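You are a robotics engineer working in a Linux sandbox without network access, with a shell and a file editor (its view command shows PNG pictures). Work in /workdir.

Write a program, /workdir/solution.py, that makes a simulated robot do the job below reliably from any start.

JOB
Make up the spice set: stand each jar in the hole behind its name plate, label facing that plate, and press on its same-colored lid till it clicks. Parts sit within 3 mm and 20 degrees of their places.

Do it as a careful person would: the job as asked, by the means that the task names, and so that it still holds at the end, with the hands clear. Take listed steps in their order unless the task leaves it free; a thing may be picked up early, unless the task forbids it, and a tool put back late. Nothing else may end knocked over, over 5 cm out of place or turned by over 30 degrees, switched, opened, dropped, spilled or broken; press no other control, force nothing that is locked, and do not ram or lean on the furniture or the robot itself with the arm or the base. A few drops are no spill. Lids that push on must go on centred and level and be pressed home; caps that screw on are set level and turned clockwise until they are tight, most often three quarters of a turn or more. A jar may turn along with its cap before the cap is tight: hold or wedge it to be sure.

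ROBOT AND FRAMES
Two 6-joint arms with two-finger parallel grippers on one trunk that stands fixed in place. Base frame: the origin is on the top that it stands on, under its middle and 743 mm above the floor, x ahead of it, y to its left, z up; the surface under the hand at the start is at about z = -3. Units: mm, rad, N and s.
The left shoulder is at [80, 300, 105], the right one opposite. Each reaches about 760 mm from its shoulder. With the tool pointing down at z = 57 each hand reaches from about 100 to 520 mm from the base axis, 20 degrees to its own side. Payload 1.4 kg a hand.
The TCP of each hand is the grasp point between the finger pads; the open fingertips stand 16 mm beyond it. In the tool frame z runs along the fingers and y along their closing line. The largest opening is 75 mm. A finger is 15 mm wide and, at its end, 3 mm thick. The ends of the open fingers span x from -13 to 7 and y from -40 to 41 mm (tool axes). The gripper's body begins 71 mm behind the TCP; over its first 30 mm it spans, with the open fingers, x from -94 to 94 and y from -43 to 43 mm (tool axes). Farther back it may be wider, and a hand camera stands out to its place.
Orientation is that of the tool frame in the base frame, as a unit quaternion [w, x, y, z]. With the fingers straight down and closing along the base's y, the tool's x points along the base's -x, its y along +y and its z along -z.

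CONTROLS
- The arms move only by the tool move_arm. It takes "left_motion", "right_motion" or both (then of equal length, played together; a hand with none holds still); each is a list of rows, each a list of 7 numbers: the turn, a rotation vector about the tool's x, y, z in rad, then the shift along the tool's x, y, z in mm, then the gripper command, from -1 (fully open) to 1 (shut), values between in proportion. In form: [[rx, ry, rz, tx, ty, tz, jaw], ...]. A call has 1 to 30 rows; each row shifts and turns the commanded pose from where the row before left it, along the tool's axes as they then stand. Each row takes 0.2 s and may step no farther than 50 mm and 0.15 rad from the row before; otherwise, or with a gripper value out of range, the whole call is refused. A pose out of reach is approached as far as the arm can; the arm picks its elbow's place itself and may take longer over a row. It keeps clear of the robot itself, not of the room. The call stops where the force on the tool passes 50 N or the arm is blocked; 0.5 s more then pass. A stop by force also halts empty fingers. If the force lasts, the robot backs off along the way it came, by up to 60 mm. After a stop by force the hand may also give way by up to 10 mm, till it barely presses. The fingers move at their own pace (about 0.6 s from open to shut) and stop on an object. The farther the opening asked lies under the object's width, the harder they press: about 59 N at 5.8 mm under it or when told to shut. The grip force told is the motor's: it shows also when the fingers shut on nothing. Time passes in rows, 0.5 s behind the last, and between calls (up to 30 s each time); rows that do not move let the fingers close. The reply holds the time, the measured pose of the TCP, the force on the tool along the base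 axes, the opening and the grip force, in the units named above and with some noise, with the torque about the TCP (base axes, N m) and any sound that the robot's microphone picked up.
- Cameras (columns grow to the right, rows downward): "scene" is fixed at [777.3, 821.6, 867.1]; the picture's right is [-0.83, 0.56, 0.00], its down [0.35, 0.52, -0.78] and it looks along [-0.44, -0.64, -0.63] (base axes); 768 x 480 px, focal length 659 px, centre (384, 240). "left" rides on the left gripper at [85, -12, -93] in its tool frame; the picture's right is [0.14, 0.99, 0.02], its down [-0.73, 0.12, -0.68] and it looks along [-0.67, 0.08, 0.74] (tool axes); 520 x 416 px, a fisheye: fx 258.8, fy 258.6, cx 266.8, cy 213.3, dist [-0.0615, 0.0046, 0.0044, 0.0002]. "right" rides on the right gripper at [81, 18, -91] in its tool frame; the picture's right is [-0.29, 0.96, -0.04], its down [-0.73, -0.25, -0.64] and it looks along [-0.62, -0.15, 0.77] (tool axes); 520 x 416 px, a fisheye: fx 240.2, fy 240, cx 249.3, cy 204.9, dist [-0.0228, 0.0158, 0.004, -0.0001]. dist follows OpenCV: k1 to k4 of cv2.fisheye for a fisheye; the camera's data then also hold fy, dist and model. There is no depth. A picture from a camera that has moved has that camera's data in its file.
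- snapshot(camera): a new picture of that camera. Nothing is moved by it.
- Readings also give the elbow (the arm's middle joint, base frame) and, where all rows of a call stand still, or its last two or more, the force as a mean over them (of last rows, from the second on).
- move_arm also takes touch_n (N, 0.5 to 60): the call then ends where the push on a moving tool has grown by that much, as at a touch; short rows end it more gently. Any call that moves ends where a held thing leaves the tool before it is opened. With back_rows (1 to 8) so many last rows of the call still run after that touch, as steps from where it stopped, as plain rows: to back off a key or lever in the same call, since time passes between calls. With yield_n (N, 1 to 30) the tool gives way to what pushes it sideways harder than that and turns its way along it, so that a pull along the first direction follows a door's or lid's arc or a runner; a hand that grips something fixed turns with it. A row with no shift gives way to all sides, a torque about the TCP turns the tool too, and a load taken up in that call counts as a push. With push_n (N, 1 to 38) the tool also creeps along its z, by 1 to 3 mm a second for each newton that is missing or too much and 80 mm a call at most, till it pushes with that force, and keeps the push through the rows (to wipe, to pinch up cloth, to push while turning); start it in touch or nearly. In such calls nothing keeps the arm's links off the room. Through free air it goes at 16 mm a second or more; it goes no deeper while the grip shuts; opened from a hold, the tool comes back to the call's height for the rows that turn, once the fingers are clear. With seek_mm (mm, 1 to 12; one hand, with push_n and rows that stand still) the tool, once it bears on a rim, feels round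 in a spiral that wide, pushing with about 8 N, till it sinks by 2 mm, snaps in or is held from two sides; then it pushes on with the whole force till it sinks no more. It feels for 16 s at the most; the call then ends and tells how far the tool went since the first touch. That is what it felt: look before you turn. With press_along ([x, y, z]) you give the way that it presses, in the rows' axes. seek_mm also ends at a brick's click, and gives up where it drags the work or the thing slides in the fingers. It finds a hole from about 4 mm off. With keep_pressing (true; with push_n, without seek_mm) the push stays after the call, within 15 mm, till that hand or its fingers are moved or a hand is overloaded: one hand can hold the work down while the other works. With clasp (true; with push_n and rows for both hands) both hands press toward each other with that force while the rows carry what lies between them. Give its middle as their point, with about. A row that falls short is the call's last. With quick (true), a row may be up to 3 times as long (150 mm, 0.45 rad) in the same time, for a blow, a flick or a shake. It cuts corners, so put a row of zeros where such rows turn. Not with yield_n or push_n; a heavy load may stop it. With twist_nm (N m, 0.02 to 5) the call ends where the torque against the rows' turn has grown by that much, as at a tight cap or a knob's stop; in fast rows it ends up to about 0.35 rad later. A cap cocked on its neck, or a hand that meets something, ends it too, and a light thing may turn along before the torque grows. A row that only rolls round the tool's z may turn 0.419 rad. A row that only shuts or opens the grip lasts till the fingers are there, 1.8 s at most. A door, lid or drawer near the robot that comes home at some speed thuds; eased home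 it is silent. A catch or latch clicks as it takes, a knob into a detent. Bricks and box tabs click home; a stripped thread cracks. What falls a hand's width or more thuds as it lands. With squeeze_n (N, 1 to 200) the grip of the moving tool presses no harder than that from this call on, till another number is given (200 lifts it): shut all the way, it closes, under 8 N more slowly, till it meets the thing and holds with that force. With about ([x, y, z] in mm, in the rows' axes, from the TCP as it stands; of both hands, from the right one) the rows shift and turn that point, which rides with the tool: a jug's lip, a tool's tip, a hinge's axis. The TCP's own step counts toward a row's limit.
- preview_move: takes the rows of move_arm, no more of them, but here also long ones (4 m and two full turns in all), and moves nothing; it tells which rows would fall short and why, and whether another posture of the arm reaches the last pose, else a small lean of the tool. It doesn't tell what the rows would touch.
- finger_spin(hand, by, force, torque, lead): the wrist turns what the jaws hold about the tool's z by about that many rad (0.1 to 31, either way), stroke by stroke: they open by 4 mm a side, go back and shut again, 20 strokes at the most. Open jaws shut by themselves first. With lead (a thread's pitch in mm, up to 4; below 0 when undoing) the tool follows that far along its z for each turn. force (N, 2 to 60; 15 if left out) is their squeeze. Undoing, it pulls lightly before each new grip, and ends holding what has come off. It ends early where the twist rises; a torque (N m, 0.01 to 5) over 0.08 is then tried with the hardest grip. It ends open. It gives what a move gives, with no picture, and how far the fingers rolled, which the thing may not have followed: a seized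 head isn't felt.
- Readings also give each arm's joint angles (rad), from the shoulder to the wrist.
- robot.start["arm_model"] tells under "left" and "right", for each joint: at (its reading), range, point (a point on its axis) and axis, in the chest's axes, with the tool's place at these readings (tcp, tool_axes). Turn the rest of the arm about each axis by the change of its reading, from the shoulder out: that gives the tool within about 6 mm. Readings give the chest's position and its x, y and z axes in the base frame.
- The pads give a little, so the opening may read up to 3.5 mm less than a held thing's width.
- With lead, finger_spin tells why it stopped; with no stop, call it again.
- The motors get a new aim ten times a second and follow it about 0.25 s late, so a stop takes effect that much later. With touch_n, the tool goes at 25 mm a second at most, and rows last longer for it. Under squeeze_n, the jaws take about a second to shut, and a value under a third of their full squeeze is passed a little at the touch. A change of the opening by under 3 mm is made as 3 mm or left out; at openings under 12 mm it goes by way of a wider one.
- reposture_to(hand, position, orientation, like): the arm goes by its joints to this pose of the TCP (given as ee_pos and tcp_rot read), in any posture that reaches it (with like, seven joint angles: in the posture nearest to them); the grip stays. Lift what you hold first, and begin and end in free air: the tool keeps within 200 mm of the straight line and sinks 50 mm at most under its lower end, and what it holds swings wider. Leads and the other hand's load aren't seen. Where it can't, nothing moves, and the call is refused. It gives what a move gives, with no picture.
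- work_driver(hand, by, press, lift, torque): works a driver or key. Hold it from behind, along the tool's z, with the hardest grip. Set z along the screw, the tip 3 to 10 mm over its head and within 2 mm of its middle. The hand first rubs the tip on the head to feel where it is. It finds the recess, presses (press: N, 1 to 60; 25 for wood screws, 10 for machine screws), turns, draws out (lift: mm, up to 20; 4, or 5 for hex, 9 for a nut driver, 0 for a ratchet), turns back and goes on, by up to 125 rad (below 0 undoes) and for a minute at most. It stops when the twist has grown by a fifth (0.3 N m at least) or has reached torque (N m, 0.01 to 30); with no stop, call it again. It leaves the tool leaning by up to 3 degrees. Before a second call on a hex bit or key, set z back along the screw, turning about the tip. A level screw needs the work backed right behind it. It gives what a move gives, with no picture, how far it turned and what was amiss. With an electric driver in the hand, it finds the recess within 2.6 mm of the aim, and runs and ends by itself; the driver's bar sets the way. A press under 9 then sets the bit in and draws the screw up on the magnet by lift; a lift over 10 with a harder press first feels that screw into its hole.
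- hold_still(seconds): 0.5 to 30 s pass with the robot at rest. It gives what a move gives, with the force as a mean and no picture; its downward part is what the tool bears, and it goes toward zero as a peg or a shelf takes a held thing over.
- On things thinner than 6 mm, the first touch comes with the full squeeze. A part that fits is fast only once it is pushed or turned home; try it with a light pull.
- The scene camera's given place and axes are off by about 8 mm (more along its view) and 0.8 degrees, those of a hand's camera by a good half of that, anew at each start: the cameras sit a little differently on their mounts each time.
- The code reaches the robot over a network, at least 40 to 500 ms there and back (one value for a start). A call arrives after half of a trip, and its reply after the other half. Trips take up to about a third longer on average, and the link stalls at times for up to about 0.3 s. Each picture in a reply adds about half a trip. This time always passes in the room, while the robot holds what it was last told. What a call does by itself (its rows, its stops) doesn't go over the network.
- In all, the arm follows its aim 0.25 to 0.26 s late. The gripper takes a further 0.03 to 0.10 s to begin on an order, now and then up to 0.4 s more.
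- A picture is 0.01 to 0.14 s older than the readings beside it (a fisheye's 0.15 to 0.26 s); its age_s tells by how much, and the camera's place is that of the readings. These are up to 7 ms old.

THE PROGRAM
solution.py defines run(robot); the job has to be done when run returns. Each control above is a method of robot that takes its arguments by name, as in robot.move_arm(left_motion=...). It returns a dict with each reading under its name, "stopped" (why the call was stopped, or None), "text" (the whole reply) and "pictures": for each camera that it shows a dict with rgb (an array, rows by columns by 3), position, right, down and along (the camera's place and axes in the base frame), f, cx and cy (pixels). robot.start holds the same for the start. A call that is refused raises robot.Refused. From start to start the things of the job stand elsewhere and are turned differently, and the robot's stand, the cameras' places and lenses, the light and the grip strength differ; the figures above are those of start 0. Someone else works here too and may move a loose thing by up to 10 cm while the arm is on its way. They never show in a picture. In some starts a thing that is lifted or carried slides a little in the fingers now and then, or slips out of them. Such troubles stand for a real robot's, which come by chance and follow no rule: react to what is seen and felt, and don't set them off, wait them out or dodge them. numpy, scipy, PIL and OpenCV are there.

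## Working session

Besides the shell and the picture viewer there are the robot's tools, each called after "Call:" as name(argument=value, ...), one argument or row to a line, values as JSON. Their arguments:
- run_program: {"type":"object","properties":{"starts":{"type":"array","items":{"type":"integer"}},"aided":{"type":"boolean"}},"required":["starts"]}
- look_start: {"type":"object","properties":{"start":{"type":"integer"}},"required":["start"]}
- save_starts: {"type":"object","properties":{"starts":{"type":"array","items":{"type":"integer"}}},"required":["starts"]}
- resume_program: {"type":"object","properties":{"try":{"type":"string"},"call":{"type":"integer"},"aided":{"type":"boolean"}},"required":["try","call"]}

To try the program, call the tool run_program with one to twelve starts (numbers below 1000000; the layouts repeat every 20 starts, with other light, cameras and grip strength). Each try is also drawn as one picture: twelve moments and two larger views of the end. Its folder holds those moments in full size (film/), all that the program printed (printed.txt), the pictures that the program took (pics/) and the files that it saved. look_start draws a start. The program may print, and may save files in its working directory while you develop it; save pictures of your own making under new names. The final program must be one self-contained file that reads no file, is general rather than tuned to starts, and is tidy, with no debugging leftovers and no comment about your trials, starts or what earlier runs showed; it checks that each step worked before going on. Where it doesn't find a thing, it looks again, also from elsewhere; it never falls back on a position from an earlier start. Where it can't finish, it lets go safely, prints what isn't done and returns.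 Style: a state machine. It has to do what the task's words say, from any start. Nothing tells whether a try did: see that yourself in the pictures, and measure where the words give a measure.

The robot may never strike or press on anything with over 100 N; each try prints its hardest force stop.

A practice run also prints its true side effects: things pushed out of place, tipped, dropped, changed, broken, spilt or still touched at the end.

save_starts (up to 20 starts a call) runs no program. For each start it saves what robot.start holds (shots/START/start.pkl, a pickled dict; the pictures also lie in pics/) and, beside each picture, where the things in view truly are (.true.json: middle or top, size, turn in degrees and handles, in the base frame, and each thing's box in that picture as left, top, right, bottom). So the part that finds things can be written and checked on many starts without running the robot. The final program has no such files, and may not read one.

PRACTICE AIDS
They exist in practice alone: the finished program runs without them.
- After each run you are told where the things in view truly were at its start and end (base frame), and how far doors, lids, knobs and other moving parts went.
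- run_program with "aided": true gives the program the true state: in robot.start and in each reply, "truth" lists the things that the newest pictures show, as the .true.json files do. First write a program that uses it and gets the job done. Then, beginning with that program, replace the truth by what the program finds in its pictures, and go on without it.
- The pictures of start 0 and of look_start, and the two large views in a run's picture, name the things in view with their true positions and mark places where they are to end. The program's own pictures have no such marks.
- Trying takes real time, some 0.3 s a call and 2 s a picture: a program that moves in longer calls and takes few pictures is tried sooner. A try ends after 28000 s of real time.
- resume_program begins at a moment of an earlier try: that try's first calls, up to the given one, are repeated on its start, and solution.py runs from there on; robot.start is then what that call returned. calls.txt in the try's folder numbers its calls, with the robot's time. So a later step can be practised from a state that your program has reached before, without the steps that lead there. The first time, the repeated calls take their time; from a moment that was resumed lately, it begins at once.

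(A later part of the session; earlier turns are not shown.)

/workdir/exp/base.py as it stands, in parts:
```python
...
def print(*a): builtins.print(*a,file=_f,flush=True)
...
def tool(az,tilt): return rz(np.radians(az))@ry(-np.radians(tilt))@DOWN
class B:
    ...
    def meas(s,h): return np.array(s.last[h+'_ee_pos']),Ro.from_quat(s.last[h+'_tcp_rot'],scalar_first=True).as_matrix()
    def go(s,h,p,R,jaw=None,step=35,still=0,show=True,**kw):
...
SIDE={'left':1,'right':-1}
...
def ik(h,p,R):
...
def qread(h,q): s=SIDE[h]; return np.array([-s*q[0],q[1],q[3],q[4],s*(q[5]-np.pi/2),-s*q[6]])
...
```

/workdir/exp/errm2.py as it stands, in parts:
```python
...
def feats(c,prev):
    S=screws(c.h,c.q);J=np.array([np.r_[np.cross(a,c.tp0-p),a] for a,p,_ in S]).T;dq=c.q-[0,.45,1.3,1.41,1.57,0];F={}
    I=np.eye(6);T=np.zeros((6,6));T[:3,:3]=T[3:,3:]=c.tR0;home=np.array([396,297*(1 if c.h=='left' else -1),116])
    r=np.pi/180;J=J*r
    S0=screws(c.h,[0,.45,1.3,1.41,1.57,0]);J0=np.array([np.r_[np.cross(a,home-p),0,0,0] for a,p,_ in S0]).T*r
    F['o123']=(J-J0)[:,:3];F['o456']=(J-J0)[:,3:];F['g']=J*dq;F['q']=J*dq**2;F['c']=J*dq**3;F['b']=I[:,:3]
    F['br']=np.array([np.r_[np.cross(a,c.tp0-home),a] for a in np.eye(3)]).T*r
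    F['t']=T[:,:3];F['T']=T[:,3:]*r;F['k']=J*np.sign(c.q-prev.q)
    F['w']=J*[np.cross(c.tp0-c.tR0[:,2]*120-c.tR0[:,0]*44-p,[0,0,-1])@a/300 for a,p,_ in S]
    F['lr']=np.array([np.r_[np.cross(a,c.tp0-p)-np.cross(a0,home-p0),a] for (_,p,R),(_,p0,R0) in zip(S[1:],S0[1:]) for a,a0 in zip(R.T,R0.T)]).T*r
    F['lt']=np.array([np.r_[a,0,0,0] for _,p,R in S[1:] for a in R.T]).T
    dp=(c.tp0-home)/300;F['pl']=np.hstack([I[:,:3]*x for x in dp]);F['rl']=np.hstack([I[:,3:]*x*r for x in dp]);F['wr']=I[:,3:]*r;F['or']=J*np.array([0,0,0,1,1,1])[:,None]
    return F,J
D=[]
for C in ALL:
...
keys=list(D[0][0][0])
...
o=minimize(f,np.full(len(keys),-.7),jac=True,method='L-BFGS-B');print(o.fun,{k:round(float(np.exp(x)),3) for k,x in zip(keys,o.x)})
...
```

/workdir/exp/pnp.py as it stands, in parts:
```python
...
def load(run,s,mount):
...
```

View /workdir/tmp/a.png

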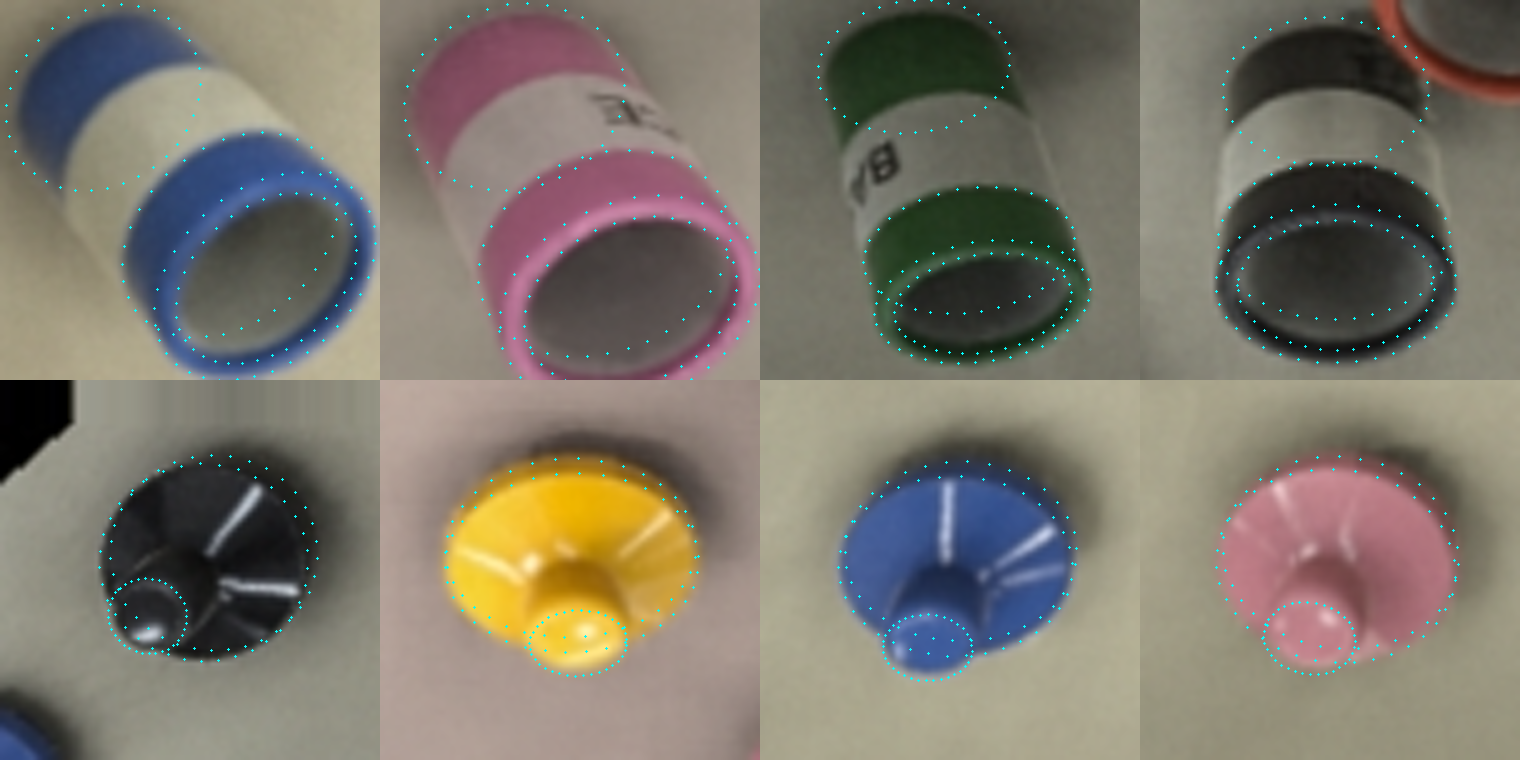

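```bash
cd /workdir; python3 - <<'E'
s=open('exp/errm2.py').read()
s=s.replace("    return F,J\n","""    W=F['w'];F={k:F[k] for k in('o123','o456','b','br','t','T','k')}
    for i in range(1,6): F['w%d'%i]=W[:,i:i+1]
    F['ou']=J[:,:3];F['ow']=J[:,3:];F['bro']=np.array([np.r_[np.cross(a,c.tp0-home*[.15,1,0]),a] for a in np.eye(3)]).T*r
    return F,J
""")
s+="""
for L,(k,y) in zip(D,K):
    a=np.linalg.solve(np.tensordot(np.exp(2*o.x),k,1),y)
    print(L[0][2].e[:3],*[f"{n}{np.exp(2*x)*np.vstack([F[n] for F,_,_ in L]).T@a}" for n,x in zip(keys[:-4],o.x) if n in('o123','o456','br','w1','w2','w3','w4','w5','k')])
"""
open('exp/errm3.py','w').write(s)
E
OMP_NUM_THREADS=1 python3 exp/errm3.py
```

```text
-5269.969474209168 {'o123': 0.446, 'o456': 2.442, 'b': 0.015, 'br': 0.496, 't': 1.034, 'T': 0.195, 'k': 0.056, 'w1': 0.428, 'w2': 0.0, 'w3': 1.716, 'w4': 3.718, 'w5': 0.448, 'ou': 0.0, 'ow': 0.158, 'bro': 0.273, 'cov': 0.633, 'nJ': 0.028, 'np': 0.185, 'nr': 0.032}
[0.26 0.31 0.32 0.07 0.07 0.07] [ 5.7  11.26  5.63  1.63  4.47  2.85]
[0.29 0.23 0.2  0.05 0.09 0.03] [4.1  5.19 3.13 2.67 2.39 2.78]
[0.22 0.56 0.2  0.07 0.07 0.04] [ 6.89 10.25  5.6   4.44  2.58  3.68]
[0.41 0.37 0.24 0.09 0.11 0.08] [ 6.06 13.17  6.68  4.82  2.97  5.38]
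[0.33 0.53 0.32 0.08 0.09 0.05] [ 7.07 10.2   4.74  1.69  4.33  1.28]
[0.32 0.34 0.22 0.06 0.07 0.06] [4.85 5.52 2.55 2.64 1.88 1.62]
[-0.08  0.89  0.68] o123[ 0.2  -0.06 -0.32] o456[-2.45  1.71 -2.32] br[-0.05 -0.27 -0.25] k[-0.13 -0.02 -0.01  0.02 -0.03 -0.05] w1[0.44] w2[0.] w3[1.52] w4[3.62] w5[-0.01]
[2.12 1.04 0.77] o123[-0.33  0.08  1.19] o456[-0.29 -2.66  1.89] br[-0.06 -0.93 -0.41] k[-0.13 -0.03 -0.01 -0.   -0.05 -0.01] w1[0.34] w2[-0.] w3[1.29] w4[2.41] w5[0.]
[0.81 0.51 0.2 ] o123[0.15 0.08 0.09] o456[ 2.56  0.46 -3.3 ] br[-0.17 -0.39 -0.19] k[-0.13 -0.01  0.01  0.01 -0.06 -0.03] w1[0.43] w2[-0.] w3[1.89] w4[3.69] w5[0.01]
[ 0.5  -0.27 -1.19] o123[ 0.4  -0.27 -0.11] o456[2.39 2.95 5.53] br[ 0.07 -0.51  0.5 ] k[-0.09  0.01  0.02  0.   -0.05 -0.03] w1[0.49] w2[-0.] w3[2.07] w4[3.82] w5[-0.]
[ 0.48 -0.32  1.8 ] o123[0.38 0.43 0.44] o456[-2.6   2.31  1.04] br[-0.12 -0.86 -0.47] k[-0.12 -0.03 -0.02 -0.01 -0.08 -0.03] w1[0.46] w2[-0.] w3[1.57] w4[3.87] w5[-0.]
[ 1.54 -0.82  0.14] o123[ 0.32 -0.11  0.25] o456[ 1.29  1.93 -0.7 ] br[ 0.19 -0.53  0.4 ] k[-0.1  -0.01  0.01 -0.   -0.05 -0.  ] w1[0.36] w2[-0.] w3[1.69] w4[4.06] w5[-0.]
```

```bash
cd /workdir; cat > exp/e4.py <<'E'
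def run(robot):
    b=B(robot)
    for h,p,az in(('left',[380,20,130],-40),('right',[450,-150,130],20)):
        p=np.array(p,float);R=tool(az,12)
        def rep(tag):
            qc=ik(h,*b.cmd[h]);qm=qread(h,b.last[h+'_joint angles']);print(tag,'t%.1f'%b.last['time'],(qm-qc).round(3)*1000,'pos',b.meas(h)[0]-p,'F',b.last[h+'_ft_force'])
        b.go(h,p,R,show=False);rep('arrive')
        for i in range(2): b.go(h,p,R,show=False);rep('still ')
        for ax,seq in((0,(1,2,3,4,3,2,1,0,-1,-2,0)),(2,(-2,-4,-6,-8,-6,-4,-2,0))):
            for k in seq:
                b.go(h,p+np.eye(3)[ax]*k,R,show=False);rep('%d %+d  '%(ax,k))
        b.go(h,[390,300*SIDE[h],130],tool(0,5),show=False)
E
cat exp/base.py exp/e4.py > solution.py
cd tmp; python3 - <<'E'
import sys;sys.path.insert(0,'/workdir/exp')
from base import *
print=builtins.print
for run in('003_start0','003_start3','003_start14'):
  L=pickle.load(open(f'/workdir/runs/{run}/log.pkl','rb'))
  for h in SIDE:
    D=[e for e in L if e['cam']==h and not e['tag']];E=[];S=[]
    for a,e in zip(D,D[1:]):
        (p0,R0),(p,R)=a['cmd'][h],e['cmd'][h];qc=ik(h,p,R);qp=ik(h,p+(p0-p)*.2,R@Ro.from_rotvec(Ro.from_matrix(R.T@R0).as_rotvec()*.2).as_matrix())
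        E.append(qread(h,e['read'][h+'_joint angles'])-qc);S.append(np.tanh((qc-qp)/.01))
    E=np.array(E)*1000;S=np.array(S);f=np.array([np.polyfit(S[:,i],E[:,i],1) for i in range(6)]);print(h,'lag',f[:,0].round(1),'bias',f[:,1].round(1),'res',(E-S*f[:,0]-f[:,1]).std(0).round(1))
E
```

```text
left lag [-2.1 -4.8 -5.3  0.2 -5.4 -3.6] bias [ 1.4  3.4 -1.6 -1.2  0.4  0.4] res [2.7 4.4 7.  4.3 3.  3.8]
right lag [-2.6 -6.7 -4.  -3.5 -4.  -4.5] bias [ 3.2  1.6  0.7 -0.8 -1.9  2.1] res [ 2.6  6.1 10.5  5.7  2.5  3.4]
left lag [-2.7 -5.  -3.5 -4.8 -4.  -3.8] bias [ 1.3  4.  -4.5  3.2 -0.2 -0.6] res [2.  2.3 3.9 3.  2.6 2.8]
right lag [-2.1 -4.6 -1.  -2.9 -4.1 -3.4] bias [ 0.8  3.1 -1.5 -1.1 -0.2  1. ] res [1.9 3.7 6.9 4.5 2.3 2.4]
left lag [-2.  -5.5 -5.1 -4.2 -4.5 -3.3] bias [-0.8  3.1 -2.2  2.7  1.6 -1.1] res [2.9 4.  5.6 3.6 2.5 3.2]
right lag [-3.3 -6.3 -6.  -7.2 -4.  -4.4] bias [ 2.5  1.7  1.9 -2.3 -2.3  3.3] res [2.8 4.  6.5 4.2 2.1 3.3]
```

Call:
run_program(
  starts=[1],
)

```text
start 1: the program ran to its end; ended at 47 s after 46 calls; force stops 0; side effects: none; picture: runs/005_start1/film.png
truly, at the start (base frame, mm): wooden spice rack middle [349.0, 12.0, 14.0], turned -98.0 degrees; basil jar middle [504.0, 173.0, 29.0], turned -98.0 degrees; chili jar middle [260.0, 321.0, 29.0], turned -101.0 degrees; curry jar middle [573.0, 349.0, 29.0], turned -78.0 degrees; sage jar middle [300.0, 216.0, 29.0], turned -115.0 degrees; clove jar middle [537.0, 66.0, 29.0], turned -98.0 degrees; mace jar middle [442.0, 220.0, 29.0], turned -103.0 degrees; green jar lid middle [191.0, -106.0, 13.0], turned 86.0 degrees; red jar lid middle [460.0, -173.0, 13.0], turned 30.0 degrees; yellow jar lid middle [368.0, -159.0, 13.0], turned 83.0 degrees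; blue jar lid middle [153.0, -268.0, 13.0], turned 104.0 degrees; black jar lid middle [210.0, 6.0, 13.0], turned 95.0 degrees; pink jar lid middle [388.0, -232.0, 13.0], turned 96.0 degrees; white bulb middle [379.0, 569.0, 27.0], turned 29.0 degrees; tall mug middle [670.0, 167.0, 53.0], turned 94.0 degrees; yellow peg light middle [324.0, 590.0, 22.0], turned 29.0 degrees
truly, at the end (base frame, mm): wooden spice rack middle [349.0, 12.0, 14.0], turned -98.0 degrees; basil jar middle [504.0, 173.0, 29.0], turned -98.0 degrees; chili jar middle [260.0, 321.0, 29.0], turned -101.0 degrees; curry jar middle [573.0, 349.0, 29.0], turned -78.0 degrees; sage jar middle [300.0, 216.0, 29.0], turned -115.0 degrees; clove jar middle [537.0, 66.0, 29.0], turned -98.0 degrees; mace jar middle [442.0, 220.0, 29.0], turned -103.0 degrees; green jar lid middle [191.0, -106.0, 13.0], turned 86.0 degrees; red jar lid middle [460.0, -173.0, 13.0], turned 30.0 degrees; yellow jar lid middle [368.0, -159.0, 13.0], turned 83.0 degrees; blue jar lid middle [153.0, -268.0, 13.0], turned 104.0 degrees; black jar lid middle [210.0, 6.0, 13.0], turned 95.0 degrees; pink jar lid middle [388.0, -232.0, 13.0], turned 96.0 degrees; white bulb middle [379.0, 569.0, 27.0], turned 29.0 degrees; yellow peg light middle [324.0, 590.0, 22.0], turned 29.0 degrees; tall mug middle [670.0, 167.0, 53.0], turned 94.0 degrees
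```

```bash
cd /workdir; cat runs/005_start1/out.txt | tr -s ' '
```

```text
arrive t2.3 [ 4. -20. 24. -12. -8. 3.] pos [-1.2 2. 2.1] F [5.4, -3.4, 2.6]
still t3.2 [ 6. -19. 24. -10. -9. 3.] pos [-1.1 2.1 1.7] F [0.8, -0.6, 1.1]
still t4.1 [ 6. -19. 24. -10. -9. 3.] pos [-1.1 2.1 1.7] F [0.5, -0.1, 0.2]
0 +1 t5.0 [ 5. -19. 27. -13. -9. 1.] pos [-0.7 1.9 1.3] F [-1.2, 1.4, -0.4]
0 +2 t6.0 [ 5. -14. 19. -10. -8. -0.] pos [1.3 1.4 1.1] F [-6.1, 5.0, -3.7]
0 +3 t6.9 [ 4. -17. 21. -9. -8. -1.] pos [1.5 0.8 1.8] F [-3.6, 2.8, -1.2]
0 +4 t7.8 [ 0. -13. 16. -9. -8. -2.] pos [ 2.4 -0.3 1.4] F [-1.0, 0.4, -1.0]
0 +3 t8.7 [ 2. -8. 9. -8. -8. -1.] pos [ 2.4 -0.3 1.5] F [-1.5, 2.5, 0.0]
0 +2 t9.6 [ 3. -4. 2. -3. -8. 1.] pos [ 2.1 -0.5 1.6] F [0.5, -1.0, 0.9]
0 +1 t10.5 [ 5. -0. -4. -1. -9. 2.] pos [ 2.2 -0.5 1.5] F [0.8, -0.1, 0.2]
0 +0 t11.4 [ 4. 4. -4. 2. -9. 4.] pos [ 0.8 0.2 -0.5] F [0.4, -1.1, 0.2]
0 -1 t12.3 [ 6. 8. -11. 4. -9. 5.] pos [ 0.8 0.2 -0.5] F [1.4, -1.9, 1.0]
0 -2 t13.2 [ 7. 9. -7. 4. -10. 7.] pos [-0.5 0.9 -2.2] F [3.9, -2.5, 0.9]
0 +0 t14.2 [ 8. 2. 6. -1. -11. 4.] pos [ 0.9 2.1 -1.9] F [2.3, -2.6, 0.6]
2 -2 t15.1 [ 4. 4. -6. 8. -9. 4.] pos [ 0.1 0.8 -2.2] F [0.1, 0.7, -1.2]
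2 -4 t16.0 [ 4. 7. -8. 5. -9. 4.] pos [ 0.5 -0.4 -4.5] F [1.9, -1.8, 1.0]
2 -6 t16.9 [ 4. 9. -4. 4. -9. 4.] pos [ 0.1 0.5 -8.3] F [1.7, -1.5, 0.6]
2 -8 t17.9 [ 2. 7. -2. 1. -9. 3.] pos [ -0.4 0.1 -10.5] F [3.5, -3.7, 1.9]
2 -6 t18.8 [ 2. 6. 9. -6. -9. 4.] pos [ -0.3 0.3 -10.8] F [-0.3, 0.1, -1.1]
2 -4 t19.7 [ 2. 4. 8. -7. -9. 4.] pos [ 0.4 -0.2 -7. ] F [-0.5, 0.3, -0.7]
2 -2 t20.6 [ 2. 1. 3. -5. -9. 4.] pos [ 0.2 -0.4 -2.8] F [-0.4, 0.1, -1.2]
2 +0 t21.5 [ 2. -3. 1. -3. -9. 3.] pos [ 0.2 -0.5 0.6] F [-1.3, 1.1, -1.0]
arrive t25.9 [ -4. 12. -21. 8. 5. -0.] pos [ 2.9 -0.2 1. ] F [5.4, 2.6, 1.6]
still t26.8 [ -4. 12. -21. 6. 5. -0.] pos [ 3.1 -0.1 0.7] F [1.2, -0.6, 0.7]
still t27.7 [ -4. 12. -21. 6. 5. -0.] pos [ 3.1 -0.1 0.7] F [0.7, -0.7, 0.4]
0 +1 t28.6 [ -3. 7. -13. 3. 5. 0.] pos [ 3.1 -0.1 0.7] F [0.2, -0.3, 0.2]
0 +2 t29.5 [-2. 2. -6. 0. 5. 1.] pos [3.1 0.2 0.7] F [-0.5, -1.0, -0.5]
0 +3 t30.4 [-1. -3. 2. -3. 5. 2.] pos [3.1 0.2 0.7] F [-1.1, -0.5, -0.9]
0 +4 t31.3 [-0. -2. 3. -6. 5. 3.] pos [4.2 0.8 0.7] F [-3.1, -0.8, -1.5]
0 +3 t32.2 [-1. 0. -5. -3. 5. 2.] pos [4.2 0.9 0.9] F [-0.5, 0.5, 0.4]
0 +2 t33.1 [-2. 5. -8. 0. 5. 1.] pos [ 3.2 0.2 -0.4] F [1.4, 0.8, 0.7]
0 +1 t34.0 [-3. 10. -4. 1. 5. 0.] pos [ 1.8 0. -2.6] F [1.2, 1.3, 0.4]
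0 +0 t35.0 [-6. 8. -4. 1. 5. -0.] pos [ 1.1 -1.1 -2.4] F [6.1, 2.7, 3.2]
0 -1 t35.9 [-3. 10. -5. 2. 4. -1.] pos [-0.6 0.1 -2.5] F [2.4, 0.0, 0.9]
0 -2 t36.8 [-4. 15. -8. 2. 4. -2.] pos [-0.7 0. -3.6] F [1.7, 0.1, -0.1]
0 +0 t37.7 [-2. 5. 7. -3. 5. -0.] pos [-0.6 -0.4 -3.3] F [-0.5, 0.5, -0.9]
2 -2 t38.6 [ 0. 5. -2. 1. 3. -0.] pos [ 0.3 0.3 -3.4] F [1.1, 0.3, 1.1]
2 -4 t39.5 [ 0. 7. 2. -2. 3. -0.] pos [-0.4 0.4 -7.1] F [1.9, 0.1, 0.5]
2 -6 t40.5 [ 0. 4. 2. 0. 3. -0.] pos [-0.7 0.2 -8.9] F [1.6, 0.2, 1.1]
2 -8 t41.4 [-2. 6. 4. -2. 3. -0.] pos [ -0.2 0.1 -11.5] F [2.6, 0.5, 0.7]
2 -6 t42.3 [ -2. 4. 12. -11. 3. -0.] pos [ -0.3 0.1 -11.5] F [0.9, -0.1, -0.5]
2 -4 t43.2 [ -2. 5. 8. -11. 5. -0.] pos [ 0.8 0.3 -7.8] F [-6.1, -2.2, -3.3]
2 -2 t44.1 [ 0. 1. 12. -11. 3. -0.] pos [ 0. 0.4 -5.5] F [0.2, -1.1, -1.4]
2 +0 t45.0 [-4. -1. 10. -8. 5. -0.] pos [ 0.8 -0.7 -2.1] F [-2.8, -1.7, -2.6]
```

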